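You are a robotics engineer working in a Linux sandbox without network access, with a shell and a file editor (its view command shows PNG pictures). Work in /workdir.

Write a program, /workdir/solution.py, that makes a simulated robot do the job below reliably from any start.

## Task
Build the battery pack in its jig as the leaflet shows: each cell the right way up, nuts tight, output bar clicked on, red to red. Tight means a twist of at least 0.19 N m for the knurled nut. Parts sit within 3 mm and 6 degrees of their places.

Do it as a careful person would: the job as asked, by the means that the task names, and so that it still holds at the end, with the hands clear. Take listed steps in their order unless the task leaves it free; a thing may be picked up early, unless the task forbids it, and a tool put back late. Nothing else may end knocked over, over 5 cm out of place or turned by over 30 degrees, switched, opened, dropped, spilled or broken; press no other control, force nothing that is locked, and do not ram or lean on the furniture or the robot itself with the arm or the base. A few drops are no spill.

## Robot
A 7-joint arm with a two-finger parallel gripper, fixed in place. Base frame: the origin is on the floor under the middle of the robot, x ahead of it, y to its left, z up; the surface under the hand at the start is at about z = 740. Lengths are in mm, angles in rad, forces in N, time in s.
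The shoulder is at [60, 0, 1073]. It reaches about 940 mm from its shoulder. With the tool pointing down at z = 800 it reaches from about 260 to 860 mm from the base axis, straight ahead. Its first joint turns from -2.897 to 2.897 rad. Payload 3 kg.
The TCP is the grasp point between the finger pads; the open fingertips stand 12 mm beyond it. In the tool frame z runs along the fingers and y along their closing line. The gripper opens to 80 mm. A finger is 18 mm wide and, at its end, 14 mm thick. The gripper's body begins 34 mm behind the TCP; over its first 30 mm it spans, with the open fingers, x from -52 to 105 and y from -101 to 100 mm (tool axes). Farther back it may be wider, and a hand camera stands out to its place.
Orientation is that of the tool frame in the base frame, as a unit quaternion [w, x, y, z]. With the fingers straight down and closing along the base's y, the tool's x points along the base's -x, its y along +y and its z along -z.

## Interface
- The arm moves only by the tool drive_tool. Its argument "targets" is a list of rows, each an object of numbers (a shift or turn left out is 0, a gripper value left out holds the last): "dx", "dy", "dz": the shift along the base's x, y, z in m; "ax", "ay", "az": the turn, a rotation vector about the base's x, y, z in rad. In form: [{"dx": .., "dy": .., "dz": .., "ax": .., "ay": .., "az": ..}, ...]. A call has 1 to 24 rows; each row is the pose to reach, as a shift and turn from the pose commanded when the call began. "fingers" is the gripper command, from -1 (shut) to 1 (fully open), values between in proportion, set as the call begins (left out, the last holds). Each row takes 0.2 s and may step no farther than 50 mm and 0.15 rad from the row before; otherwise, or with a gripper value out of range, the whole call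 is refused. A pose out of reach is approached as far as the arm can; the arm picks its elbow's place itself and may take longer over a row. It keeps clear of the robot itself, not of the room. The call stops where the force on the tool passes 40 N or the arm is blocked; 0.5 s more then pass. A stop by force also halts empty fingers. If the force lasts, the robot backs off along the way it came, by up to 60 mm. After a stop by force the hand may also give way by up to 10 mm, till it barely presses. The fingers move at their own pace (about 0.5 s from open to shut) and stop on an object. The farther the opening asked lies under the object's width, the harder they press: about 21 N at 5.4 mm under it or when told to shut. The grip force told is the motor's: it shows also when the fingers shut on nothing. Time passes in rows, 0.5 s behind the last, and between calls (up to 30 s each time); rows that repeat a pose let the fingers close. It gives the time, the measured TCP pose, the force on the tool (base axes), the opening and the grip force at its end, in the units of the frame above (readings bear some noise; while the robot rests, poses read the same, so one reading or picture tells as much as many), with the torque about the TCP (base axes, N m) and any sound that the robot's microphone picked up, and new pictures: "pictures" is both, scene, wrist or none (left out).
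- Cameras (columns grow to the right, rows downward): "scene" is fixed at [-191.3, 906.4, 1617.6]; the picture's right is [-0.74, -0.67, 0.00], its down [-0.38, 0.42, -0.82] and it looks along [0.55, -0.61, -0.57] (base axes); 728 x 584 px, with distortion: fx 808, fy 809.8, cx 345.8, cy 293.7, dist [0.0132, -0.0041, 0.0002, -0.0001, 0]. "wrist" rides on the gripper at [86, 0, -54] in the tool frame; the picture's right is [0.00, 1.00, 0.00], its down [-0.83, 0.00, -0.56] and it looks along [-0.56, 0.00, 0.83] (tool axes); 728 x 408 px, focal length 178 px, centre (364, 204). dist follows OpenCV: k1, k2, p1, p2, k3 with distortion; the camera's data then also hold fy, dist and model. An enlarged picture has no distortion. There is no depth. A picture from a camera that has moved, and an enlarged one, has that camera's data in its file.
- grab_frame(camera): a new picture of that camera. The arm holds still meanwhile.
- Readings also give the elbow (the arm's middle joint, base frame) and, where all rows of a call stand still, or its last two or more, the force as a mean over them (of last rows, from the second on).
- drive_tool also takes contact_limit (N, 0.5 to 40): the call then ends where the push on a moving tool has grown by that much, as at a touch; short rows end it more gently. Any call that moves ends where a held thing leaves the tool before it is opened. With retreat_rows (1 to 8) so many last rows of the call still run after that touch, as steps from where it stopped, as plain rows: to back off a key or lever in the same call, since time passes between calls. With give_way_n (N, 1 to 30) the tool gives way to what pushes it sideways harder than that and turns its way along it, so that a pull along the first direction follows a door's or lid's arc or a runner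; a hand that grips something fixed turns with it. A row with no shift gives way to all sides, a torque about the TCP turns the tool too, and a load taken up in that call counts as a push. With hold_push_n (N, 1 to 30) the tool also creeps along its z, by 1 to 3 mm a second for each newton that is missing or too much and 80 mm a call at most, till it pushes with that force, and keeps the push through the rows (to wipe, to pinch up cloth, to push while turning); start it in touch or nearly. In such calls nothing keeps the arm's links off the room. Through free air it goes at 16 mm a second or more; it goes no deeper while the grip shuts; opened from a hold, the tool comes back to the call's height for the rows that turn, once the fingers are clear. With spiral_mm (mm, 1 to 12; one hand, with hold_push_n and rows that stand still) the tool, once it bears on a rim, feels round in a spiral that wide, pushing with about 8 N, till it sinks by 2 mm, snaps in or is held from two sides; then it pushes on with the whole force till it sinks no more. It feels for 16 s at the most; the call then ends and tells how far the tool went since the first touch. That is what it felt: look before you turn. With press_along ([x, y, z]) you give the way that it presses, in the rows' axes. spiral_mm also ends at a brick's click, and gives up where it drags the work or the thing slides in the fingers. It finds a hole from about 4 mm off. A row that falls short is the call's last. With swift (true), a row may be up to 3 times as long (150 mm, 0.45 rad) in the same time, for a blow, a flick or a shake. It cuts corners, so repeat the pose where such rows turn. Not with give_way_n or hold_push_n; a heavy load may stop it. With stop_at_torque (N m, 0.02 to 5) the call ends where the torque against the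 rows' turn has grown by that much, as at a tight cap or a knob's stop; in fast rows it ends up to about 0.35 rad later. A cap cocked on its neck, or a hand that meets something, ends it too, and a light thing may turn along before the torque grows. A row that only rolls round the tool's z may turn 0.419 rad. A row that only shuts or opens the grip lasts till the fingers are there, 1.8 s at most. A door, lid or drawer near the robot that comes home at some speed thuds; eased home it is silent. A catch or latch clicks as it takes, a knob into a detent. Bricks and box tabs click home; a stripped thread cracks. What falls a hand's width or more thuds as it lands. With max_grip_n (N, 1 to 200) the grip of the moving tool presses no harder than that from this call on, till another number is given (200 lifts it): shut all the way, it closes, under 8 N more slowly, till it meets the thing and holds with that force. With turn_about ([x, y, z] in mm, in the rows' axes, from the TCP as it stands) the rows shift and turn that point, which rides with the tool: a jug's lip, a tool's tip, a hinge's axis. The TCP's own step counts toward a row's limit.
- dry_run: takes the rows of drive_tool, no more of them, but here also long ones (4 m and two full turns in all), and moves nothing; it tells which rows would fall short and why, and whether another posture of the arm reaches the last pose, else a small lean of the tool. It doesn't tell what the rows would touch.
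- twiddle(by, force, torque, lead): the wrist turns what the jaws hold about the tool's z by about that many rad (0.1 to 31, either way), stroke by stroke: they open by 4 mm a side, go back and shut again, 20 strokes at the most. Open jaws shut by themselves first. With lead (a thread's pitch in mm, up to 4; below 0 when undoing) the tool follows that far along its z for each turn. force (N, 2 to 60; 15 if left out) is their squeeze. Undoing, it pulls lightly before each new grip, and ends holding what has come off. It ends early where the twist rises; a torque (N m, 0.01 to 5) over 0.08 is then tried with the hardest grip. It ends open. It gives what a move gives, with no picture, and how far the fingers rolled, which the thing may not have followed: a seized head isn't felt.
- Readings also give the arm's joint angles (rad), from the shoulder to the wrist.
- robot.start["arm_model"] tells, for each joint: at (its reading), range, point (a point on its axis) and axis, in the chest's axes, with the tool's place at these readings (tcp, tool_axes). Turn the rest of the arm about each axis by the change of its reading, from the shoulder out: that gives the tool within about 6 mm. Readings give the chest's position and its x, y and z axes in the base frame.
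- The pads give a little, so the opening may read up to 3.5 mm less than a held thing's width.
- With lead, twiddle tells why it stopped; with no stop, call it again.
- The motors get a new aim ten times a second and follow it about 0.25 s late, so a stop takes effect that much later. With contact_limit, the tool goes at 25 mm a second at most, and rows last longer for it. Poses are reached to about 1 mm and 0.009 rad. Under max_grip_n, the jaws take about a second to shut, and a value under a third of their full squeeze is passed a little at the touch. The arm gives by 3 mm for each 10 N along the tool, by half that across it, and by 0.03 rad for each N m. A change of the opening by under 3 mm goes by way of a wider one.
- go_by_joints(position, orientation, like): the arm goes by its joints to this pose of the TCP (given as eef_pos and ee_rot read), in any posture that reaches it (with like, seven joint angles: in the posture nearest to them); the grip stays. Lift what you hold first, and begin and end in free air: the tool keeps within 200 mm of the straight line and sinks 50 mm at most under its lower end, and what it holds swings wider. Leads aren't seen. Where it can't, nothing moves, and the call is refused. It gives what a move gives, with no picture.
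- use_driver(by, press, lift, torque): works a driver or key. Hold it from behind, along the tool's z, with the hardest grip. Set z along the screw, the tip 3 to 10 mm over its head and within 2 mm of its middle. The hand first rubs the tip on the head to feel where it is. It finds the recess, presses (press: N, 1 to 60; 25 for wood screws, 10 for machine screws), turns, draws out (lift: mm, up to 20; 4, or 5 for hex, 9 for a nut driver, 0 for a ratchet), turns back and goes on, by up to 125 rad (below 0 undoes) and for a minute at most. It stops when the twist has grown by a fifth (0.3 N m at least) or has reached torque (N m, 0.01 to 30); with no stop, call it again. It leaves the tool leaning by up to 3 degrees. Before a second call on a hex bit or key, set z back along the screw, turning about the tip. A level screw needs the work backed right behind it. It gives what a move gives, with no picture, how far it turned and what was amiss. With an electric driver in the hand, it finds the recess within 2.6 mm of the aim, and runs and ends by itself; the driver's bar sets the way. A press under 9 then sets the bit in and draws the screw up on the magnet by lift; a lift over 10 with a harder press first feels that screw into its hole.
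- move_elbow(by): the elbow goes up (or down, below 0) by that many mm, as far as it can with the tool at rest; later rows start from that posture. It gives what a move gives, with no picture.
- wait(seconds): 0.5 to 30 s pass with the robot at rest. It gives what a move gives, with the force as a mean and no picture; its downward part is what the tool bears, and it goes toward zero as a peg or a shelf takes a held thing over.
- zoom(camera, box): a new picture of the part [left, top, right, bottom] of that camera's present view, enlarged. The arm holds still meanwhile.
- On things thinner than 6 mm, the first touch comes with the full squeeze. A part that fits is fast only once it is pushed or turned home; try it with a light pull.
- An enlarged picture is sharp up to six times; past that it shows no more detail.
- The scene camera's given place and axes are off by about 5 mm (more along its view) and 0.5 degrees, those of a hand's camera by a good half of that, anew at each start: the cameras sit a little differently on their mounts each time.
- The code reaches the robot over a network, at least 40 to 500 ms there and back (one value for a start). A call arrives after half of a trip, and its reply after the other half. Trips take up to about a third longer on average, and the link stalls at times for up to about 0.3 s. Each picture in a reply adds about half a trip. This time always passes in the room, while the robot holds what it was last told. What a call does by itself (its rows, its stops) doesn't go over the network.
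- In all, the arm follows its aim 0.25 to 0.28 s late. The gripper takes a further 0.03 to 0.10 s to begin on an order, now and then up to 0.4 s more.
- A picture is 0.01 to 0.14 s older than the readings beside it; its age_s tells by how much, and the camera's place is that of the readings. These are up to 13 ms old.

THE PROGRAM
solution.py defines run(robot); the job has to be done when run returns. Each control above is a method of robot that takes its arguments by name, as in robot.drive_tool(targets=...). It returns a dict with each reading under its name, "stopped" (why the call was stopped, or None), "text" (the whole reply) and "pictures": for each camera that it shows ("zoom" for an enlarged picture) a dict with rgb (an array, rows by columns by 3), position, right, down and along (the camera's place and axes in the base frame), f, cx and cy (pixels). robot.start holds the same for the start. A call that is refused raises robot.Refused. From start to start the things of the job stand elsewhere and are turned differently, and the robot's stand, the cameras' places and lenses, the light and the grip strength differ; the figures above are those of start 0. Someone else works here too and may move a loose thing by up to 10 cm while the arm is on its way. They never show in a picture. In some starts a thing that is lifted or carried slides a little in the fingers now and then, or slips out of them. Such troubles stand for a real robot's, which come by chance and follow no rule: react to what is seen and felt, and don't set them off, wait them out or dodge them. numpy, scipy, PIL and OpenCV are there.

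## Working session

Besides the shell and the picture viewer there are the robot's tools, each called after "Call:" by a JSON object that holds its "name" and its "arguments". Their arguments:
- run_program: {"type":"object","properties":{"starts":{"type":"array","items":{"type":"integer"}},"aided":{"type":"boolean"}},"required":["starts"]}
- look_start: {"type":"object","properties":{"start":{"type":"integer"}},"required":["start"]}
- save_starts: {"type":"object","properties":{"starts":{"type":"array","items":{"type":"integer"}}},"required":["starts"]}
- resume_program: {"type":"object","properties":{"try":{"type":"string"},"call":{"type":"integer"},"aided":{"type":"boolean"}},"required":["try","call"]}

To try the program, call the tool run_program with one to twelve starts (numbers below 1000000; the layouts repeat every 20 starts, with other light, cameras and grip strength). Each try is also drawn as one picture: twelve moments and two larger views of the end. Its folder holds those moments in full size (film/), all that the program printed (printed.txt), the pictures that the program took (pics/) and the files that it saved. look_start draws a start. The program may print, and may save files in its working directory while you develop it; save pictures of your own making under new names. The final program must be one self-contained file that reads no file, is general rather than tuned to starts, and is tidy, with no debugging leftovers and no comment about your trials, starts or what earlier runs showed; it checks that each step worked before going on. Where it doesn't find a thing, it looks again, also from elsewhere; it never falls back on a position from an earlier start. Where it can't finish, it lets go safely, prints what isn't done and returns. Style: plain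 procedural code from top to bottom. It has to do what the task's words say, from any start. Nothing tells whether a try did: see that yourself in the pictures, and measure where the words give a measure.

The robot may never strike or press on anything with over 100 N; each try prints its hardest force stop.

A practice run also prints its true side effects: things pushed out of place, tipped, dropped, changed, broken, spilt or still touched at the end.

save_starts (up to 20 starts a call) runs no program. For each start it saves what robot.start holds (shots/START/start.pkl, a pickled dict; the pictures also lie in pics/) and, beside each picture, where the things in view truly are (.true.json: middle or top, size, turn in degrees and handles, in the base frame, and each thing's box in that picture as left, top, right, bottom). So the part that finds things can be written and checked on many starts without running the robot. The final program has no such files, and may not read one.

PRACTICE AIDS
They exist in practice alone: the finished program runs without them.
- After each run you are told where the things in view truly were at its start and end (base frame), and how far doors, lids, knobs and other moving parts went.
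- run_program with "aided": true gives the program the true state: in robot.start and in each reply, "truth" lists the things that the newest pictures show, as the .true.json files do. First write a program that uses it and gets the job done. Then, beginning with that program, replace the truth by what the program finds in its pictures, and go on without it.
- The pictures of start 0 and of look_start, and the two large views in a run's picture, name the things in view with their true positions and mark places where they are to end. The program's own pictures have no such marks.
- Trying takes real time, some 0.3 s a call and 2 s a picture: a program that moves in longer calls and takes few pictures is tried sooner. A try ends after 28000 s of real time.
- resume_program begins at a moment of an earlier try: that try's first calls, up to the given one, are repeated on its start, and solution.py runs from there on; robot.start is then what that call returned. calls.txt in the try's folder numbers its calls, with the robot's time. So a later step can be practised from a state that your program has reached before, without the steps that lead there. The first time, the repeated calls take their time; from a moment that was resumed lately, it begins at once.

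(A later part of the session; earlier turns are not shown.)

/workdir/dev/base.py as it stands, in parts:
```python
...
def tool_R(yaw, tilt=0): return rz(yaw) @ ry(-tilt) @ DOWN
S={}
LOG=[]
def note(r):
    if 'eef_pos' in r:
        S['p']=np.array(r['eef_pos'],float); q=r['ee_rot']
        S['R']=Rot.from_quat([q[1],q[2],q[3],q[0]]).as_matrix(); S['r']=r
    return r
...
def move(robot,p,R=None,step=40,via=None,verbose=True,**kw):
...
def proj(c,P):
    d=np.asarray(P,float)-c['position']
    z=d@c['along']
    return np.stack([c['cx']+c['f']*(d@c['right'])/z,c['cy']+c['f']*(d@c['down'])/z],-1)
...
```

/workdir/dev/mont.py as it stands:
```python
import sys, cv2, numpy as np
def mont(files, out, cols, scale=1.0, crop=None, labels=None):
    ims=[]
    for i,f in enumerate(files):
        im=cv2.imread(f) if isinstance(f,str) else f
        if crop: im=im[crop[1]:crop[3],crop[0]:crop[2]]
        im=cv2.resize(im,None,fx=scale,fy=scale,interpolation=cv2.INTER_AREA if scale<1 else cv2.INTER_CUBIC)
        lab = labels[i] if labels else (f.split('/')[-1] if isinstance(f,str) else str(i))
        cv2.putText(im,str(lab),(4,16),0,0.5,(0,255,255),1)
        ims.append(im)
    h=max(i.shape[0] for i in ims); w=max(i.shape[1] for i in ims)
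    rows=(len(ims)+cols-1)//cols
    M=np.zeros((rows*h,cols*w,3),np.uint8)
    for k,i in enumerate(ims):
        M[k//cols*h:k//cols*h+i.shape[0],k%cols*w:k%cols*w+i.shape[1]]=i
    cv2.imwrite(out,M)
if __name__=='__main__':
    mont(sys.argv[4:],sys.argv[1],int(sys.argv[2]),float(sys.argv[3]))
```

Call:
{"name": "run_program", "arguments": {"starts": [0]}}

```text
start 0: the program ran to its end; ended at 51 s after 64 calls; force stops 0; side effects: none; picture: runs/003_start0/film.png
truly, at the start (base frame, mm): lithium cell middle [608.0, 538.0, 775.0], turned 73.0 degrees; lithium cell middle [549.0, 345.0, 780.0], turned -89.0 degrees; lithium cell middle [492.0, 392.0, 780.0], turned -89.0 degrees; lithium cell middle [547.0, 439.0, 780.0], turned -89.0 degrees; lithium cell middle [493.0, 298.0, 780.0], turned -89.0 degrees; lithium cell middle [548.0, 392.0, 780.0], turned -89.0 degrees; lithium cell middle [493.0, 345.0, 780.0], turned -89.0 degrees; lithium cell middle [549.0, 298.0, 780.0], turned -89.0 degrees; upper holder middle [734.0, 342.0, 749.0], turned -79.0 degrees; red bus bar middle [465.0, -223.0, 753.0], turned -58.0 degrees; blue bus bar middle [460.0, -35.0, 753.0], turned -131.0 degrees; black bus bar middle [592.0, -176.0, 759.0], turned -81.0 degrees; pack lid middle [727.0, -155.0, 756.0], turned -81.0 degrees; knurled nut middle [666.0, -215.0, 753.0], turned -81.0 degrees; knurled nut middle [629.0, -308.0, 751.0], turned 20.0 degrees; output bar middle [650.0, -114.0, 760.0], turned -81.0 degrees
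truly, at the end (base frame, mm): lithium cell middle [608.0, 538.0, 775.0], turned 73.0 degrees; lithium cell middle [549.0, 345.0, 780.0], turned -89.0 degrees; lithium cell middle [492.0, 392.0, 780.0], turned -89.0 degrees; lithium cell middle [547.0, 439.0, 780.0], turned -89.0 degrees; lithium cell middle [493.0, 298.0, 780.0], turned -89.0 degrees; lithium cell middle [548.0, 392.0, 780.0], turned -89.0 degrees; lithium cell middle [493.0, 345.0, 780.0], turned -89.0 degrees; lithium cell middle [549.0, 298.0, 780.0], turned -89.0 degrees; upper holder middle [734.0, 342.0, 749.0], turned -79.0 degrees; red bus bar middle [465.0, -223.0, 753.0], turned -58.0 degrees; blue bus bar middle [460.0, -35.0, 753.0], turned -131.0 degrees; black bus bar middle [592.0, -176.0, 759.0], turned -81.0 degrees; pack lid middle [727.0, -155.0, 756.0], turned -81.0 degrees; knurled nut middle [666.0, -215.0, 753.0], turned -81.0 degrees; knurled nut middle [629.0, -308.0, 751.0], turned 20.0 degrees; output bar middle [650.0, -114.0, 760.0], turned -81.0 degrees
ist_force: [0.1, -0.1, 0.1] | ft_torque: [0.0, 0.03, 0.05] | finger_gap: 79.9 | grasp_force: 0.1 | joint angles: [0.01, 0.143, 0.209, 2.138, -0.045, 0.866, 0.25] | joints allow a turn about the tool's z of: [1.745, -3.84]
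move [605. 120. 980.] clock: 40.7 | eef_pos: [604.7, 120.0, 979.5] | ee_rot: [0.0, -0.002, 1.0, 0.002] | wrist_force: [0.0, -0.2, 0.1] | ft_torque: [-0.06, -0.04, -0.05] | finger_gap: 79.9 | grasp_force: 0.0 | joint angles: [0.009, 0.141, 0.211, 2.145, -0.035, 0.859, 0.237] | joints allow a turn about the tool's z of: [1.745, -3.84]
zoom [275, 117, 452, 216] 4.11 times; it has an f, cx and cy of its own 731.3 366.1 358.2 (408, 728, 3)
clock: 42.9 | eef_pos: [605.2, 120.0, 979.4] | ee_rot: [0.0, -0.002, 1.0, 0.001] | wrist_force: [0.5, 0.7, -0.1] | mean force: [-0.11, -0.17, 0.25] | ft_torque: [-0.01, -0.01, 0.02] | finger_gap: 79.9 | grasp_force: 0.1 | joint angles: [0.009, 0.143, 0.211, 2.142, -0.037, 0.86, 0.237]
cam in tool [ 85.30190079  -0.25039525 -54.2009504 ] [-5.62506993e-01 -2.03417483e-04  8.26703497e-01] [-1.9000088e-03  1.0000044e+00 -9.9999560e-04]
zoom [199, 120, 407, 287] 3.49 times; it has an f, cx and cy of its own 2819.5 513.2 604.5 (581, 728, 3)
move [625. 140. 910.] clock: 46.7 | eef_pos: [624.5, 141.2, 911.2] | ee_rot: [0.0, 0.709, 0.705, 0.0] | wrist_force: [-0.5, -1.2, 0.5] | ft_torque: [-0.03, -0.01, 0.02] | finger_gap: 79.9 | grasp_force: 0.1 | joint angles: [0.206, 0.312, 0.04, 2.094, -0.017, 0.735, 1.833] | joints allow a turn about the tool's z of: [0.349, -6.109]
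move [625. 140. 910.] clock: 47.8 | eef_pos: [625.0, 139.5, 910.3] | ee_rot: [0.0, 0.704, 0.71, 0.0] | wrist_force: [0.6, -0.7, 0.0] | ft_torque: [0.01, 0.0, -0.01] | finger_gap: 79.9 | grasp_force: 0.0 | joint angles: [0.202, 0.314, 0.04, 2.096, -0.017, 0.73, 1.815] | joints allow a turn about the tool's z of: [0.349, -6.109]
zoom [251, 127, 475, 253] 3.24 times; it has an f, cx and cy of its own 575.7 367.2 249.3 (408, 728, 3)
clock: 49.9 | eef_pos: [625.0, 139.5, 910.3] | ee_rot: [0.0, 0.704, 0.71, 0.0] | wrist_force: [-0.2, 0.8, -0.1] | mean force: [-0.08, -0.04, -0.14] | ft_torque: [0.05, -0.03, -0.03] | finger_gap: 79.9 | grasp_force: 0.0 | joint angles: [0.202, 0.314, 0.04, 2.096, -0.017, 0.73, 1.817]
cam in tool [ 85.89945264   0.42899343 -54.2       ] [-5.61323917e-01  4.36390735e-04  8.27700000e-01] [-0.00128667  1.00002509 -0.0014    ]
zoom [186, 161, 388, 323] 3.60 times; it has an f, cx and cy of its own 2905.9 575.3 475.9 (581, 728, 3)
```

```bash
cd /workdir; cut -c1-330 runs/003_start0/printed.txt | head -50; ls runs/003_start0/pics | grep png | tr '\n' ' '; python3 - <<'EOF'
import sys,glob,cv2; sys.path.insert(0,'dev')
from mont import mont
fs=sorted(glob.glob('runs/003_start0/pics/*zoom.png'))
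mont([f for f in fs if cv2.imread(f).shape[0]==408],'dev/m1.png',2,1)
mont([f for f in fs if cv2.imread(f).shape[0]!=408],'dev/m2.png',3,0.8)
EOF
```

```text
move [605. 120. 910.] clock: 1.6 | eef_pos: [602.6, 119.0, 909.5] | ee_rot: [-0.002, 0.0, 1.0, -0.001] | wrist_force: [0.1, 0.1, 0.1] | ft_torque: [0.0, -0.03, 0.0] | finger_gap: 79.9 | grasp_force: 0.0 | joint angles: [0.162, 0.253, 0.052, 2.192, -0.021, 0.7, 0.23] | joints allow a turn about the tool's z of: [1.92, -4.538]
move [605. 120. 910.] clock: 2.5 | eef_pos: [606.0, 119.8, 910.3] | ee_rot: [0.0, 0.0, 1.0, 0.0] | wrist_force: [0.3, 0.6, 0.1] | ft_torque: [0.02, -0.04, -0.01] | finger_gap: 79.9 | grasp_force: 0.1 | joint angles: [0.162, 0.258, 0.054, 2.183, -0.021, 0.702, 0.23] | joints allow a turn about the tool's z of: [1.92, -4.538]
zoom [251, 126, 476, 252] 3.24 times; it has an f, cx and cy of its own 575.3 365.6 252.5 (408, 728, 3)
clock: 4.7 | eef_pos: [606.2, 120.1, 910.0] | ee_rot: [0.0, 0.0, 1.0, 0.0] | wrist_force: [0.5, -0.4, 0.6] | mean force: [0.02, -0.05, -0.03] | ft_torque: [0.03, 0.01, 0.01] | finger_gap: 79.9 | grasp_force: 0.1 | joint angles: [0.164, 0.26, 0.054, 2.182, -0.021, 0.7, 0.232]
cam in tool [ 85.7  -0.3 -54. ] [-5.633e-01 -1.000e-04  8.262e-01] [-1.1e-03  1.0e+00 -6.0e-04]
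zoom [203, 161, 404, 322] 3.62 times; it has an f, cx and cy of its own 2924.2 516.8 478.8 (581, 728, 3)
move [645. 120. 930.] clock: 6.9 | eef_pos: [646.6, 121.8, 929.9] | ee_rot: [-0.243, -0.001, 0.97, 0.0] | wrist_force: [1.1, 0.3, -0.1] | ft_torque: [0.04, -0.03, -0.02] | finger_gap: 79.9 | grasp_force: 0.2 | joint angles: [0.126, 0.606, 0.065, 1.524, 0.051, 1.497, 0.169] | joints allow a turn about the tool's z of: [2.094, -4.
move [645. 120. 930.] clock: 7.8 | eef_pos: [645.2, 120.0, 930.4] | ee_rot: [-0.249, 0.003, 0.969, 0.001] | wrist_force: [0.0, 0.4, 1.2] | ft_torque: [-0.01, 0.02, -0.01] | finger_gap: 79.9 | grasp_force: 0.0 | joint angles: [0.122, 0.609, 0.065, 1.517, 0.056, 1.511, 0.173] | joints allow a turn about the tool's z of: [2.094, -4
zoom [265, 152, 462, 263] 3.68 times; it has an f, cx and cy of its own 653.5 365.8 191.1 (408, 728, 3)
clock: 10.0 | eef_pos: [645.2, 120.1, 930.3] | ee_rot: [-0.25, 0.003, 0.968, 0.001] | wrist_force: [-0.2, 0.1, 0.8] | mean force: [0.15, 0.15, 0.06] | ft_torque: [0.02, 0.0, 0.0] | finger_gap: 79.9 | grasp_force: 0.0 | joint angles: [0.122, 0.609, 0.065, 1.517, 0.056, 1.511, 0.173]
cam in tool [ 85.56948638  -0.26793326 -54.24906646] [-5.64382400e-01  2.59617182e-04  8.25437768e-01] [-0.00121404  1.0000302  -0.00108769]
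zoom [186, 142, 386, 303] 3.62 times; it has an f, cx and cy of its own 2924.2 580.2 547.6 (581, 728, 3)
move [625. 100. 910.] clock: 13.8 | eef_pos: [624.4, 98.0, 911.8] | ee_rot: [-0.001, 0.711, -0.703, 0.001] | wrist_force: [-1.1, 0.4, -0.1] | ft_torque: [0.05, -0.03, -0.03] | finger_gap: 79.9 | grasp_force: 0.0 | joint angles: [-0.103, 0.3, 0.279, 2.131, -0.124, 0.723, -1.325] | joints allow a turn about the tool's z of: [3.491
move [625. 100. 910.] clock: 14.9 | eef_pos: [624.1, 100.3, 908.5] | ee_rot: [0.001, -0.704, 0.71, -0.001] | wrist_force: [0.5, 0.9, 0.0] | ft_torque: [0.01, 0.05, 0.01] | finger_gap: 79.9 | grasp_force: 0.0 | joint angles: [-0.098, 0.307, 0.278, 2.131, -0.126, 0.719, -1.3] | joints allow a turn about the tool's z of: [3.491, -2
zoom [251, 127, 477, 254] 3.21 times; it has an f, cx and cy of its own 571.2 364.0 247.4 (408, 728, 3)
clock: 17.1 | eef_pos: [624.1, 100.2, 908.7] | ee_rot: [0.001, -0.704, 0.71, -0.001] | wrist_force: [-0.2, 0.0, -0.2] | mean force: [-0.05, 0.06, -0.03] | ft_torque: [0.01, 0.01, 0.02] | finger_gap: 79.9 | grasp_force: 0.1 | joint angles: [-0.098, 0.305, 0.278, 2.131, -0.126, 0.719, -1.3]
cam in tool [ 86.39878646  -0.58599145 -53.99959549] [-5.62828369e-01  2.14419466e-04  8.26509456e-01] [-7.13250337e-04  1.00004400e+00 -7.28916554e-04]
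zoom [205, 154, 403, 313] 3.67 times; it has an f, cx and cy of its own 2961.4 516.9 510.5 (581, 728, 3)
move [625. 140. 930.] clock: 19.4 | eef_pos: [627.1, 141.5, 929.7] | ee_rot: [0.177, 0.686, -0.684, 0.175] | wrist_force: [0.8, 0.4, -0.9] | ft_torque: [-0.01, 0.01, 0.0] | finger_gap: 79.9 | grasp_force: 0.1 | joint angles: [0.202, 0.393, 0.183, 1.916, -0.599, 1.124, -0.853] | joints allow a turn about the tool's z of: [2.967, 
move [625. 140. 930.] clock: 20.3 | eef_pos: [625.4, 139.0, 929.9] | ee_rot: [-0.173, -0.683, 0.688, -0.173] | wrist_force: [-0.5, -0.6, -0.5] | ft_torque: [0.01, 0.04, 0.02] | finger_gap: 79.9 | grasp_force: 0.0 | joint angles: [0.197, 0.382, 0.182, 1.93, -0.595, 1.114, -0.846] | joints allow a turn about the tool's z of: [2.96
zoom [266, 153, 463, 264] 3.68 times; it has an f, cx and cy of its own 653.5 362.2 187.5 (408, 728, 3)
clock: 22.5 | eef_pos: [625.6, 138.7, 929.7] | ee_rot: [-0.173, -0.683, 0.688, -0.173] | wrist_force: [-0.7, -0.3, -1.4] | mean force: [-0.16, 0.03, 0.2] | ft_torque: [-0.03, 0.03, 0.02] | finger_gap: 79.9 | grasp_force: 0.1 | joint angles: [0.197, 0.384, 0.182, 1.93, -0.595, 1.114, -0.848]
cam in tool [ 86.37131614  -0.4980719  -54.43342423] [-0.56097227 -0.00118581  0.82773771] [-8.09114816e-04  1.00002921e+00  7.78735429e-04]
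zoom [185, 150, 388, 313] 3.57 times; it has an f, cx and cy of its own 2888.0 575.8 512.2 (581, 728, 3)
move [645.  119.4 910. ] clock: 26.4 | eef_pos: [644.0, 120.9, 911.5] | ee_rot: [-0.001, 1.0, -0.01, 0.004] | wrist_force: [-0.1, 1.2, 0.9] | ft_torque: [-0.04, 0.01, 0.0] | finger_gap: 79.9 | grasp_force: 0.0 | joint angles: [-0.272, 0.391, 0.494, 2.04, -0.262, 0.764, -2.744] | joints allow a turn about the tool's z of: [5.061,
move [645.  119.4 910. ] clock: 27.3 | eef_pos: [645.2, 119.1, 908.7] | ee_rot: [0.001, 1.0, -0.019, -0.004] | wrist_force: [-0.6, 0.0, -0.9] | ft_torque: [0.02, -0.02, -0.04] | finger_gap: 79.9 | grasp_force: 0.0 | joint angles: [-0.269, 0.403, 0.489, 2.023, -0.262, 0.784, -2.728] | joints allow a turn about the tool's z of: [5
zoom [250, 127, 476, 254] 3.21 times; it has an f, cx and cy of its own 571.2 367.2 247.4 (408, 728, 3)
clock: 29.4 | eef_pos: [645.2, 119.1, 908.8] | ee_rot: [0.001, 1.0, -0.019, -0.004] | wrist_force: [0.5, 0.0, -0.2] | mean force: [-0.06, 0.21, -0.04] | ft_torque: [0.0, 0.01, -0.01] | finger_gap: 79.9 | grasp_force: 0.1 | joint angles: [-0.269, 0.403, 0.489, 2.023, -0.262, 0.784, -2.728]
cam in tool [ 86.7415231    0.30470262 -54.19156139] [-0.56216426 -0.00227088  0.82709749] [-0.00150637  1.00007776  0.0017634 ]
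zoom [188, 154, 386, 313] 3.67 times; it has an f, cx and cy of its own 2961.4 579.3 510.5 (581, 728, 3)
move [625. 100. 980.] clock: 33.0 | eef_pos: [623.0, 100.0, 979.4] | ee_rot: [-0.001, -0.706, 0.708, 0.002] | wrist_force: [-1.0, 0.9, -0.5] | ft_torque: [-0.02, -0.04, 0.0] | finger_gap: 79.9 | grasp_force: 0.1 | joint angles: [-0.136, 0.187, 0.321, 2.089, -0.073, 0.88, -1.342] | joints allow a turn about the tool's z of: [3.49
move [625. 100. 980.] clock: 33.9 | eef_pos: [625.7, 99.9, 980.1] | ee_rot: [-0.001, -0.707, 0.707, -0.002] | wrist_force: [0.3, -1.1, 0.0] | ft_torque: [0.01, 0.0, -0.04] | finger_gap: 79.9 | grasp_force: 0.1 | joint angles: [-0.134, 0.19, 0.319, 2.082, -0.084, 0.878, -1.337] | joints allow a turn about the tool's z of: [3.491,
zoom [277, 119, 453, 217] 4.14 times; it has an f, cx and cy of its own 735.4 359.9 352.9 (408, 728, 3)
clock: 36.1 | eef_pos: [625.6, 99.9, 980.0] | ee_rot: [-0.001, -0.707, 0.707, -0.002] | wrist_force: [0.1, -0.1, -0.3] | mean force: [-0.12, 0.08, -0.15] | ft_torque: [-0.02, 0.03, 0.02] | finger_gap: 79.9 | grasp_force: 0.1 | joint angles: [-0.134, 0.19, 0.319, 2.082, -0.084, 0.878, -1.337]
cam in tool [ 86.33048165  -0.37682722 -54.1336858 ] [-0.56231391 -0.0019287   0.82692496] [-9.10569439e-04  1.00000352e+00  1.78172897e-03]
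zoom [201, 113, 405, 276] 3.57 times; it has an f, cx and cy of its own 2884.5 516.4 643.7 (581, 728, 3)
move [605. 120. 980.] clock: 39.9 | eef_pos: [606.2, 119.2, 980.7] | ee_rot: [0.0, 0.001, 1.0, -0.003] | wrist_force: [0.1, -0.1, 0.1] | ft_torque: [0.0, 0.03, 0.05] | finger_gap: 79.9 | grasp_force: 0.1 | joint angles: [0.01, 0.143, 0.209, 2.138, -0.045, 0.866, 0.25] | joints allow a turn about the tool's z of: [1.745, -3.84]
move [605. 120. 980.] clock: 40.7 | eef_pos: [604.7, 120.0, 979.5] | ee_rot: [0.0, -0.002, 1.0, 0.002] | wrist_force: [0.0, -0.2, 0.1] | ft_torque: [-0.06, -0.04, -0.05] | finger_gap: 79.9 | grasp_force: 0.0 | joint angles: [0.009, 0.141, 0.211, 2.145, -0.035, 0.859, 0.237] | joints allow a turn about the tool's z of: [1.745, -3
zoom [275, 117, 452, 216] 4.11 times; it has an f, cx and cy of its own 731.3 366.1 358.2 (408, 728, 3)
clock: 42.9 | eef_pos: [605.2, 120.0, 979.4] | ee_rot: [0.0, -0.002, 1.0, 0.001] | wrist_force: [0.5, 0.7, -0.1] | mean force: [-0.11, -0.17, 0.25] | ft_torque: [-0.01, -0.01, 0.02] | finger_gap: 79.9 | grasp_force: 0.1 | joint angles: [0.009, 0.143, 0.211, 2.142, -0.037, 0.86, 0.237]
cam in tool [ 85.30190079  -0.25039525 -54.2009504 ] [-5.62506993e-01 -2.03417483e-04  8.26703497e-01] [-1.9000088e-03  1.0000044e+00 -9.9999560e-04]
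zoom [199, 120, 407, 287] 3.49 times; it has an f, cx and cy of its own 2819.5 513.2 604.5 (581, 728, 3)
move [625. 140. 910.] clock: 46.7 | eef_pos: [624.5, 141.2, 911.2] | ee_rot: [0.0, 0.709, 0.705, 0.0] | wrist_force: [-0.5, -1.2, 0.5] | ft_torque: [-0.03, -0.01, 0.02] | finger_gap: 79.9 | grasp_force: 0.1 | joint angles: [0.206, 0.312, 0.04, 2.094, -0.017, 0.735, 1.833] | joints allow a turn about the tool's z of: [0.349, -6.1
move [625. 140. 910.] clock: 47.8 | eef_pos: [625.0, 139.5, 910.3] | ee_rot: [0.0, 0.704, 0.71, 0.0] | wrist_force: [0.6, -0.7, 0.0] | ft_torque: [0.01, 0.0, -0.01] | finger_gap: 79.9 | grasp_force: 0.0 | joint angles: [0.202, 0.314, 0.04, 2.096, -0.017, 0.73, 1.815] | joints allow a turn about the tool's z of: [0.349, -6.109]
zoom [251, 127, 475, 253] 3.24 times; it has an f, cx and cy of its own 575.7 367.2 249.3 (408, 728, 3)
clock: 49.9 | eef_pos: [625.0, 139.5, 910.3] | ee_rot: [0.0, 0.704, 0.71, 0.0] | wrist_force: [-0.2, 0.8, -0.1] | mean force: [-0.08, -0.04, -0.14] | ft_torque: [0.05, -0.03, -0.03] | finger_gap: 79.9 | grasp_force: 0.0 | joint angles: [0.202, 0.314, 0.04, 2.096, -0.017, 0.73, 1.817]
cam in tool [ 85.89945264   0.42899343 -54.2       ] [-5.61323917e-01  4.36390735e-04  8.27700000e-01] [-0.00128667  1.00002509 -0.0014    ]
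zoom [186, 161, 388, 323] 3.60 times; it has an f, cx and cy of its own 2905.9 575.3 475.9 (581, 728, 3)
000_scene.png 000_wrist.png 003_wrist.png 004_zoom.png 006_wrist.png 007_scene.png 008_zoom.png 011_wrist.png 012_zoom.png 014_wrist.png 016_scene.png 017_zoom.png 020_wrist.png 021_zoom.png 024_wrist.png 025_scene.png 026_zoom.png 029_wrist.png 030_zoom.png 033_wrist.png 034_scene.png 035_zoom.png 038_wrist.png 039_zoom.png 042_wrist.png 043_scene.png 044_zoom.png 047_wrist.png 048_zoom.png 051_wrist.png 052_scene.png 053_zoom.png 056_wrist.png 057_zoom.png 060_wrist.png 061_scene.png 062_zoom.png 065_wrist.png 066_zoom.png 069_wrist.png 070_scene.png 071_zoom.png 
```

View /workdir/dev/m1.png

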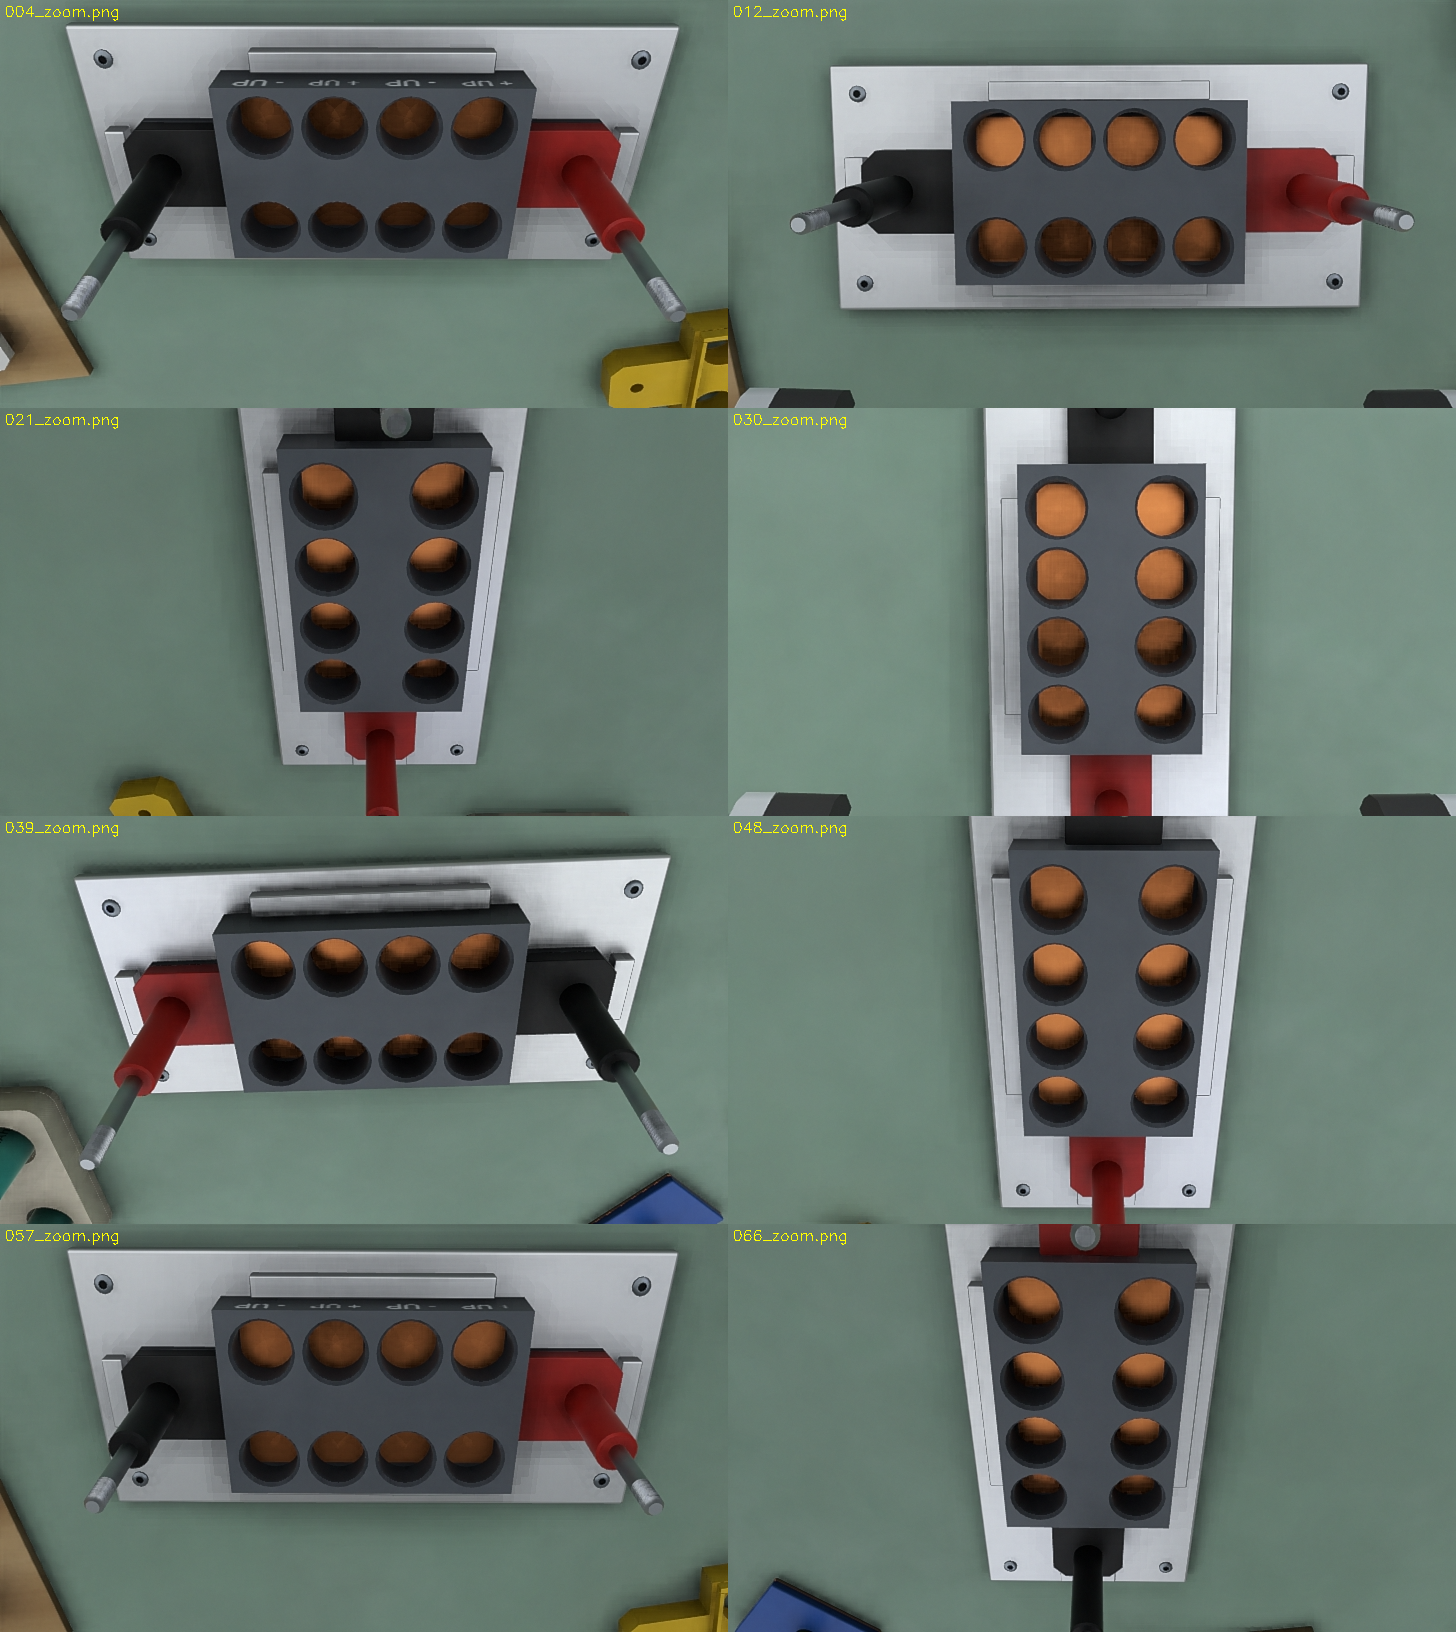

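View /workdir/dev/m2.png

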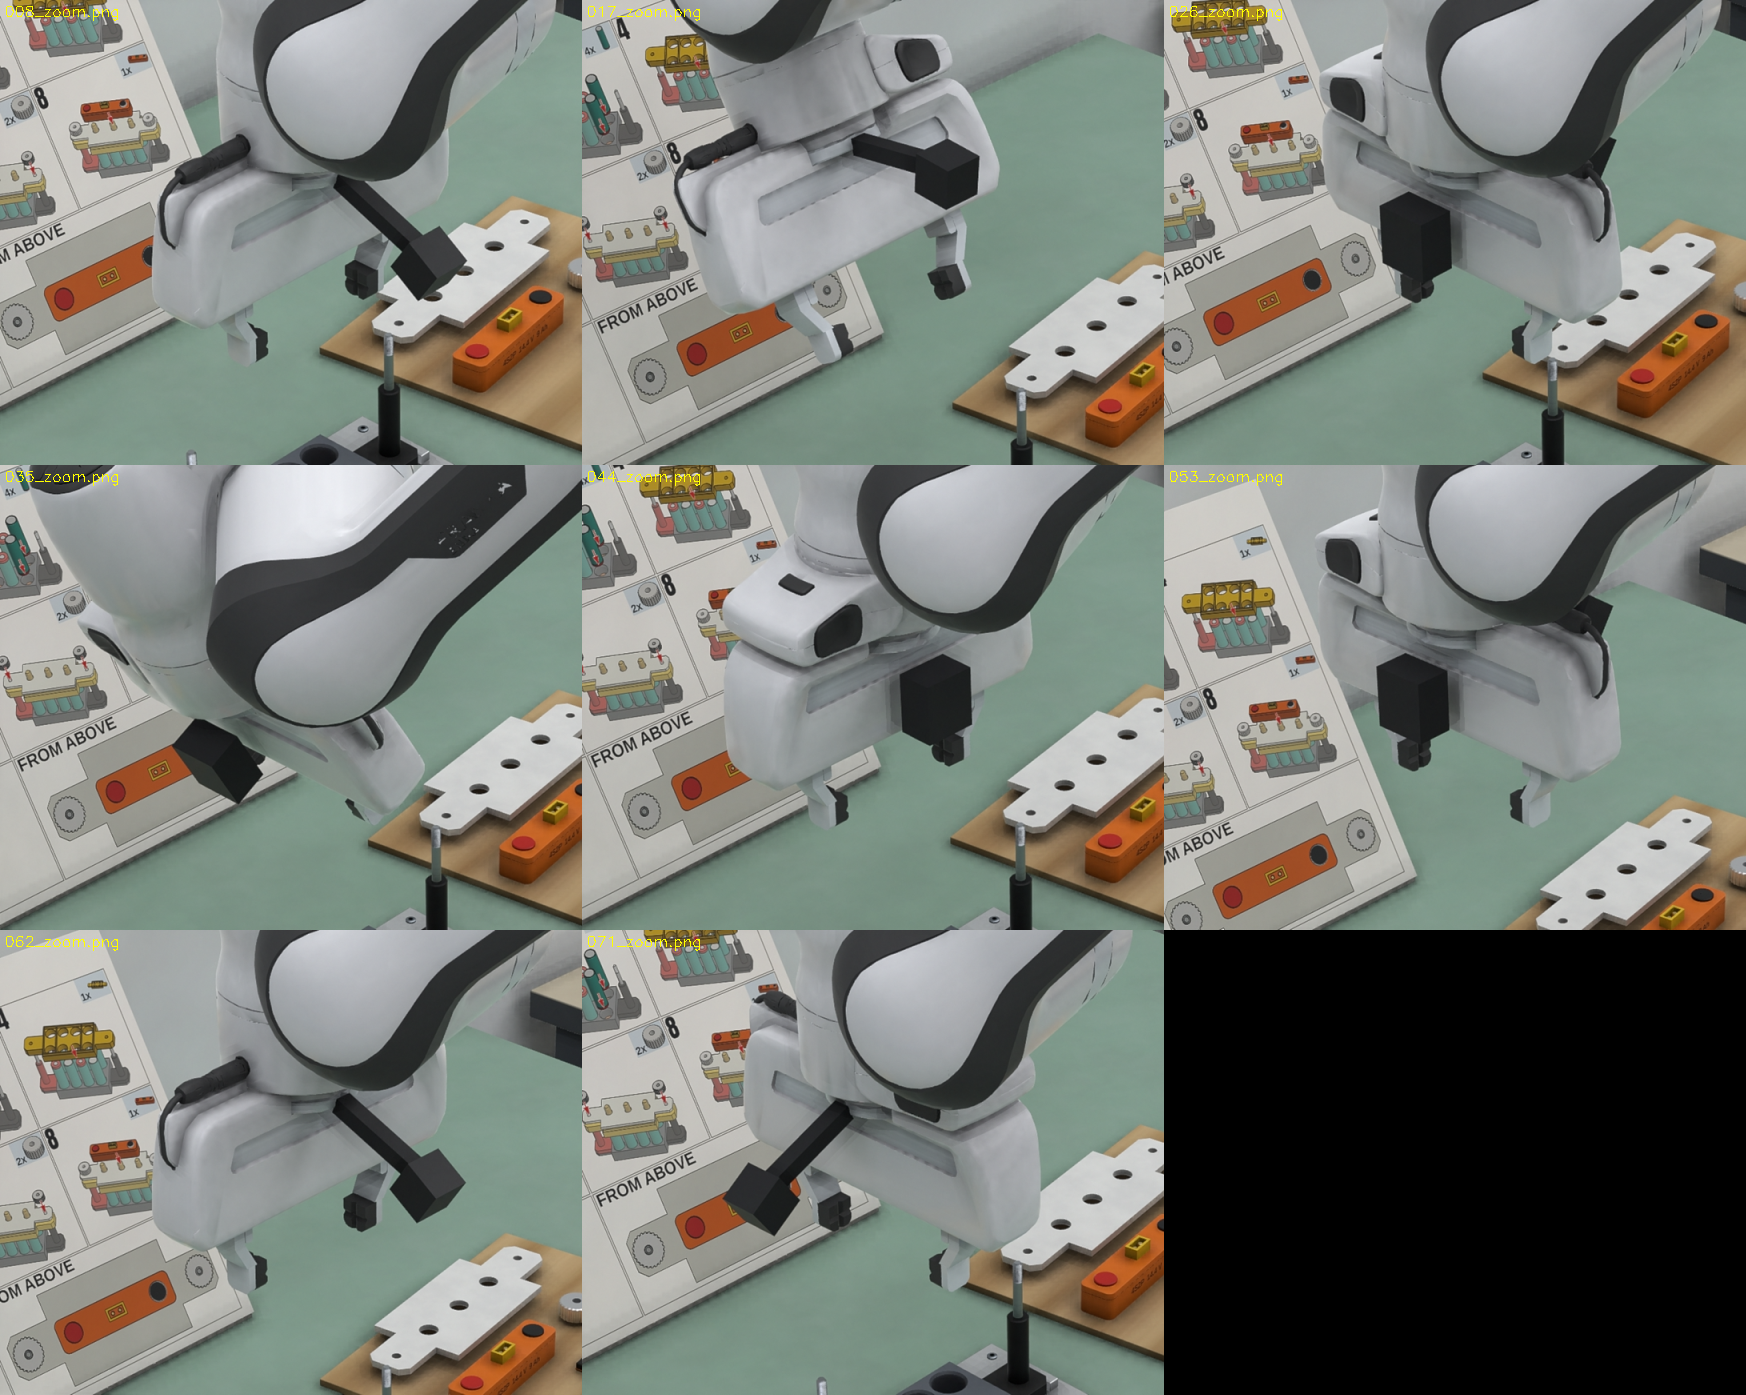

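```bash
cd /workdir; cat > dev/util.py <<'EOF'
import json, cv2, numpy as np, glob
def load(path):
    c=json.load(open(path[:-4]+'.json'))
    for k in ('position','right','down','along'): c[k]=np.array(c[k],float)
    c['rgb']=cv2.imread(path)[:,:,::-1].copy()
    return c
def ray(c,u,v):
    d=c['along']+c['right']*(u-c['cx'])/c['f']+c['down']*(v-c['cy'])/c['f']
    return d/np.linalg.norm(d)
def tri(obs):
    A=np.zeros((3,3));b=np.zeros(3)
    for c,u,v in obs:
        d=ray(c,u,v);M=np.eye(3)-np.outer(d,d);A+=M;b+=M@c['position']
    p=np.linalg.solve(A,b)
    res=[np.linalg.norm(np.cross(p-c['position'],ray(c,u,v))) for c,u,v in obs]
    return np.round(p,1),np.round(res,1)
EOF
python3 - <<'EOF'
import sys; sys.path.insert(0,'dev')
from util import *
L=lambda n:load(f'runs/003_start0/pics/{n:03d}_zoom.png')
a,b,c,d=L(4),L(12),L(39),L(57)
def T(name,pa,pb,pc,pd):
    o=[]
    if pa:o.append((a,*pa))
    if pb:o.append((b,pb[0]-728,pb[1]))
    if pc:o.append((c,pc[0],pc[1]-816))
    if pd:o.append((d,pd[0],pd[1]-1224))
    print(name,*tri(o))
T('top blk near',(210,88),(951,101),(510,1083),(213,1311))
T('top red near',(536,89),(1248,100),(244,1092),(535,1312))
T('top red far',(508,258),(1245,284),(213,933),(512,1493))
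T('top blk far',(235,258),(955,285),(530,923),(232,1493))
T('stud blk',(70,313),(798,225),(671,1148),(93,1505))
T('stud red',(677,315),(1406,222),(88,1164),(656,1507))
T('screw blk near',(103,59),(857,93),(594,1063),(103,1284))
T('screw red near',(641,60),(1340,91),(162,1076),(641,1286))
T('screw red far',(593,240),(1334,281),(111,908),(601,1480))
T('screw blk far',(149,240),(865,283),(634,889),(140,1479))
T('plate blk near',(66,26),(831,66),None,(68,1250))
T('plate red near',(679,26),(1367,64),None,(678,1252))
T('plate red far',(611,258),(1360,306),(75,880),None)
T('plate blk far',(130,258),(841,308),(671,856),None)
EOF
cat dev/base.py > solution.py; cat >> solution.py <<'EOF'
def look(robot,P,yaw,dist,rad,lean=0.0):
    R=tool_R(yaw,lean)
    along=R@np.array([-0.5625,0,0.8268]); 
    p=np.array(P)-along*dist-R@np.array([86,0,-54])
    move(robot,p,R,verbose=False); r=move(robot,p,R,verbose=False)
    w=dict(f=177.8,cx=364,cy=204,position=S['p']+S['R']@np.array([86,0,-54]),right=S['R'][:,1],along=S['R']@np.array([-0.5625,0,0.8268]),down=S['R']@np.array([-0.8268,0,-0.5625]))
    u,v=proj(w,P); hh=max(34,rad*177.8/dist); hw=hh*728/408
    z=robot.zoom(camera='wrist',box=[int(u-hw),int(v-hh),int(u+hw),int(v+hh)])
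    print(S['p'],r['ee_rot'],r['stopped'],z['pictures']['zoom']['position'])
    LOG.append((r['eef_pos'],r['ee_rot'],r['joint angles']))
def run(robot):
    note(robot.start)
    for P,rad,dist,yaws in [((625,120,790),95,240,(0,1.57,3.1,1.57,-1.2)),((734,342,750),65,200,(0.2,1.6,3.0)),((727,-155,756),65,200,(0.1,1.5,2.9)),((650,-114,765),40,200,(2.9,1.5,0.1)),((592,-176,755),35,200,(0,1.5,2.9)),((666,-215,755),20,190,(2.9,1.5,0)),((629,-308,751),20,190,(0,1.2,2.4,-1.2)),((465,-223,750),35,190,(-1.2,0.5,2.2)),((460,-35,750),40,190,(2.2,0.7,-1.0)),((520,345,800),50,200,(-1,0.5,2))]:
        for yaw in yaws:
            look(robot,P,yaw,dist,rad)
    pickle.dump(LOG,open('log.pkl','wb'))
EOF
```

```text
top blk near [585.7  64.8 767.7] [1.3 1.1 4.  1.6]
top red near [585.6 177.7 768.8] [0.8 1.3 3.7 1.6]
top red far [656.8 177.8 768. ] [1.1 1.3 4.1 1.7]
top blk far [656.6  64.8 768.9] [1.1 0.9 3.4 1.4]
stud blk [621.3  39.7 845.8] [0.8 1.1 3.  1.3]
stud red [620.7 202.2 846.7] [0.7 1.5 3.4 1.7]
screw blk near [581.1  21.9 748.3] [1.  1.3 3.4 1.2]
screw red near [581.2 220.2 749. ] [1.1 1.2 3.7 1.6]
screw red far [660.6 220.4 748.2] [1.2 0.9 3.4 1.4]
screw blk far [660.5  22.2 749. ] [1.  1.3 3.6 1.2]
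plate blk near [569.7  12.3 746.7] [0.2 0.2 0.1]
plate red near [570.5 234.3 744.1] [0.1 0.3 0.3]
plate red far [671.5 231.1 747.1] [1.4 1.9 3.2]
plate blk far [671.7  10.4 747.5] [1.3 1.9 3.2]
```

Call:
{"name": "run_program", "arguments": {"starts": [0]}}

```text
start 0: the program ran to its end; ended at 125 s after 99 calls; force stops 0; side effects: none; picture: runs/004_start0/film.png
truly, at the start (base frame, mm): lithium cell middle [608.0, 538.0, 775.0], turned 73.0 degrees; lithium cell middle [549.0, 345.0, 780.0], turned -89.0 degrees; lithium cell middle [492.0, 392.0, 780.0], turned -89.0 degrees; lithium cell middle [547.0, 439.0, 780.0], turned -89.0 degrees; lithium cell middle [493.0, 298.0, 780.0], turned -89.0 degrees; lithium cell middle [548.0, 392.0, 780.0], turned -89.0 degrees; lithium cell middle [493.0, 345.0, 780.0], turned -89.0 degrees; lithium cell middle [549.0, 298.0, 780.0], turned -89.0 degrees; upper holder middle [734.0, 342.0, 749.0], turned -79.0 degrees; red bus bar middle [465.0, -223.0, 753.0], turned -58.0 degrees; blue bus bar middle [460.0, -35.0, 753.0], turned -131.0 degrees; black bus bar middle [592.0, -176.0, 759.0], turned -81.0 degrees; pack lid middle [727.0, -155.0, 756.0], turned -81.0 degrees; knurled nut middle [666.0, -215.0, 753.0], turned -81.0 degrees; knurled nut middle [629.0, -308.0, 751.0], turned 20.0 degrees; output bar middle [650.0, -114.0, 760.0], turned -81.0 degrees
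truly, at the end (base frame, mm): lithium cell middle [608.0, 538.0, 775.0], turned 73.0 degrees; lithium cell middle [549.0, 345.0, 780.0], turned -89.0 degrees; lithium cell middle [492.0, 392.0, 780.0], turned -89.0 degrees; lithium cell middle [547.0, 439.0, 780.0], turned -89.0 degrees; lithium cell middle [493.0, 298.0, 780.0], turned -89.0 degrees; lithium cell middle [548.0, 392.0, 780.0], turned -89.0 degrees; lithium cell middle [493.0, 345.0, 780.0], turned -89.0 degrees; lithium cell middle [549.0, 298.0, 780.0], turned -89.0 degrees; upper holder middle [734.0, 342.0, 749.0], turned -79.0 degrees; red bus bar middle [465.0, -223.0, 753.0], turned -58.0 degrees; blue bus bar middle [460.0, -35.0, 753.0], turned -131.0 degrees; black bus bar middle [592.0, -176.0, 759.0], turned -81.0 degrees; pack lid middle [727.0, -155.0, 756.0], turned -81.0 degrees; knurled nut middle [666.0, -215.0, 753.0], turned -81.0 degrees; knurled nut middle [629.0, -308.0, 751.0], turned 20.0 degrees; output bar middle [650.0, -114.0, 760.0], turned -81.0 degrees
935.2] [-0.001, -0.706, 0.708, -0.002] None [625.4 -14.7 989.5]
[673.  117.9 934.4] [0.002, 1.0, -0.021, -0.001] None [759.6 114.3 988.3]
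[625.3  70.3 933.3] [0.001, -0.707, 0.708, -0.003] None [625.4 -16.1 987.6]
[606.9 166.3 934.1] [-0.001, 0.565, 0.825, 0.001] None [576.7 246.2 988.4]
[707.2 336.6 861.8] [0.002, -0.099, 0.995, 0.003] None [623.3 318.9 915.4]
[734.8 316.1 861.2] [-0.003, 0.717, -0.697, 0.004] None [737.4 229.6 915.4]
[760. 338. 861.] [0.0, 0.998, -0.071, 0.001] None [845.8 325.5 915.5]
[ 701.2 -158.4  868. ] [-0.004, -0.053, 0.999, 0.0] None [ 616.3 -167.6  922.5]
[ 725.9 -180.7  867.6] [-0.001, -0.683, 0.731, 0.001] None [ 720.4 -266.9  922. ]
[ 752.  -160.9  867.5] [0.001, 0.992, -0.123, -0.001] None [ 836.4 -181.8  921.2]
[ 675.9 -119.5  877.1] [-0.005, 0.993, -0.118, -0.001] None [ 760.4 -140.7  930.8]
[ 648.3 -140.5  875.8] [-0.002, -0.683, 0.73, 0.002] None [ 643.5 -226.7  930.3]
[ 624.1 -115.6  876.1] [0.0, -0.053, 0.999, -0.002] None [ 538.8 -125.   930. ]
[ 566.3 -177.2  866.5] [-0.001, 0.001, 1.0, -0.003] None [ 480.6 -176.7  920.8]
[ 589.9 -202.4  866.1] [0.0, -0.681, 0.732, 0.001] None [ 584.5 -288.7  920.1]
[ 617.8 -181.6  866.3] [0.001, 0.993, -0.12, 0.002] None [ 702.  -202.3  920.5]
[ 687.3 -220.3  859. ] [0.001, 0.993, -0.12, 0.002] None [ 771.3 -240.9  913.1]
[ 664.4 -235.4  857.5] [-0.004, -0.683, 0.73, -0.001] None [ 659.7 -321.3  912.2]
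[ 644.9 -215.6  859. ] [-0.002, 0.002, 1.0, 0.001] None [ 559.6 -215.6  913.3]
[ 608.7 -308.4  853. ] [0.002, 0.002, 1.0, -0.003] None [ 522.9 -307.8  907. ]
[ 621.1 -328.   853.8] [0.002, -0.565, 0.825, 0.002] None [ 590.7 -408.9  907.5]
[ 644.  -322.   853.4] [-0.001, 0.932, -0.362, 0.0] None [ 708.  -380.4  907.6]
[ 632.3 -305.2  852.6] [0.001, 0.941, 0.339, 0.001] None [ 699.3 -250.4  906.8]
[ 632.3 -305.2  852.6] [0.001, 0.941, 0.339, 0.001] None [ 699.3 -250.4  906.8]
[ 632.3 -305.2  852.6] [0.001, 0.941, 0.339, 0.001] None [ 699.3 -250.4  906.8]
[ 478.  -240.7  852.2] [-0.001, 0.893, -0.45, -0.002] None [ 529.7 -310.2  906.4]
[472.6 -51.9 852.8] [-0.001, 0.891, -0.454, -0.004] None [ 524.1 -122.1  906.4]
[444.  -48.9 853.9] [0.001, -0.344, 0.939, -0.002] None [ 378.8 -104.7  908.3]
[448.4 -18.  853.5] [-0.001, 0.479, 0.878, 0.002] None [402.4  54.  907.9]
[505.1 368.4 911. ] [-0.001, 0.479, 0.878, 0.0] None [459.1 440.3 965.3]
[496.4 332.9 911.2] [-0.001, -0.244, 0.97, -0.002] None [421.2 292.3 965.4]
[530.8 320.7 911.4] [-0.001, 0.839, -0.544, -0.003] None [567.1 241.5 965.6]
```

```bash
cd /workdir; ls runs/004_start0 runs/004_start0/pics | grep -v json | tr '\n' ' '; python3 - <<'EOF'
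import sys,glob,cv2; sys.path.insert(0,'dev')
from mont import mont
fs=sorted(glob.glob('runs/004_start0/pics/*zoom.png'))
mont(fs[5:13],'dev/m1.png',2,1)
mont(fs[13:24],'dev/m2.png',3,0.8)
mont(fs[24:],'dev/m3.png',3,0.8)
EOF
```

```text
runs/004_start0: calls.txt film film.png log.pkl pics printed.txt solution.py  runs/004_start0/pics: 000_scene.png 000_wrist.png 003_zoom.png 007_zoom.png 010_zoom.png 014_zoom.png 018_zoom.png 021_zoom.png 025_zoom.png 028_zoom.png 033_zoom.png 036_zoom.png 040_zoom.png 043_zoom.png 047_zoom.png 050_zoom.png 054_zoom.png 057_zoom.png 061_zoom.png 064_zoom.png 068_zoom.png 071_zoom.png 075_zoom.png 078_zoom.png 082_zoom.png 086_zoom.png 089_zoom.png 092_zoom.png 096_zoom.png 099_zoom.png 103_zoom.png 106_zoom.png 110_zoom.png 113_zoom.png 117_zoom.png 
```

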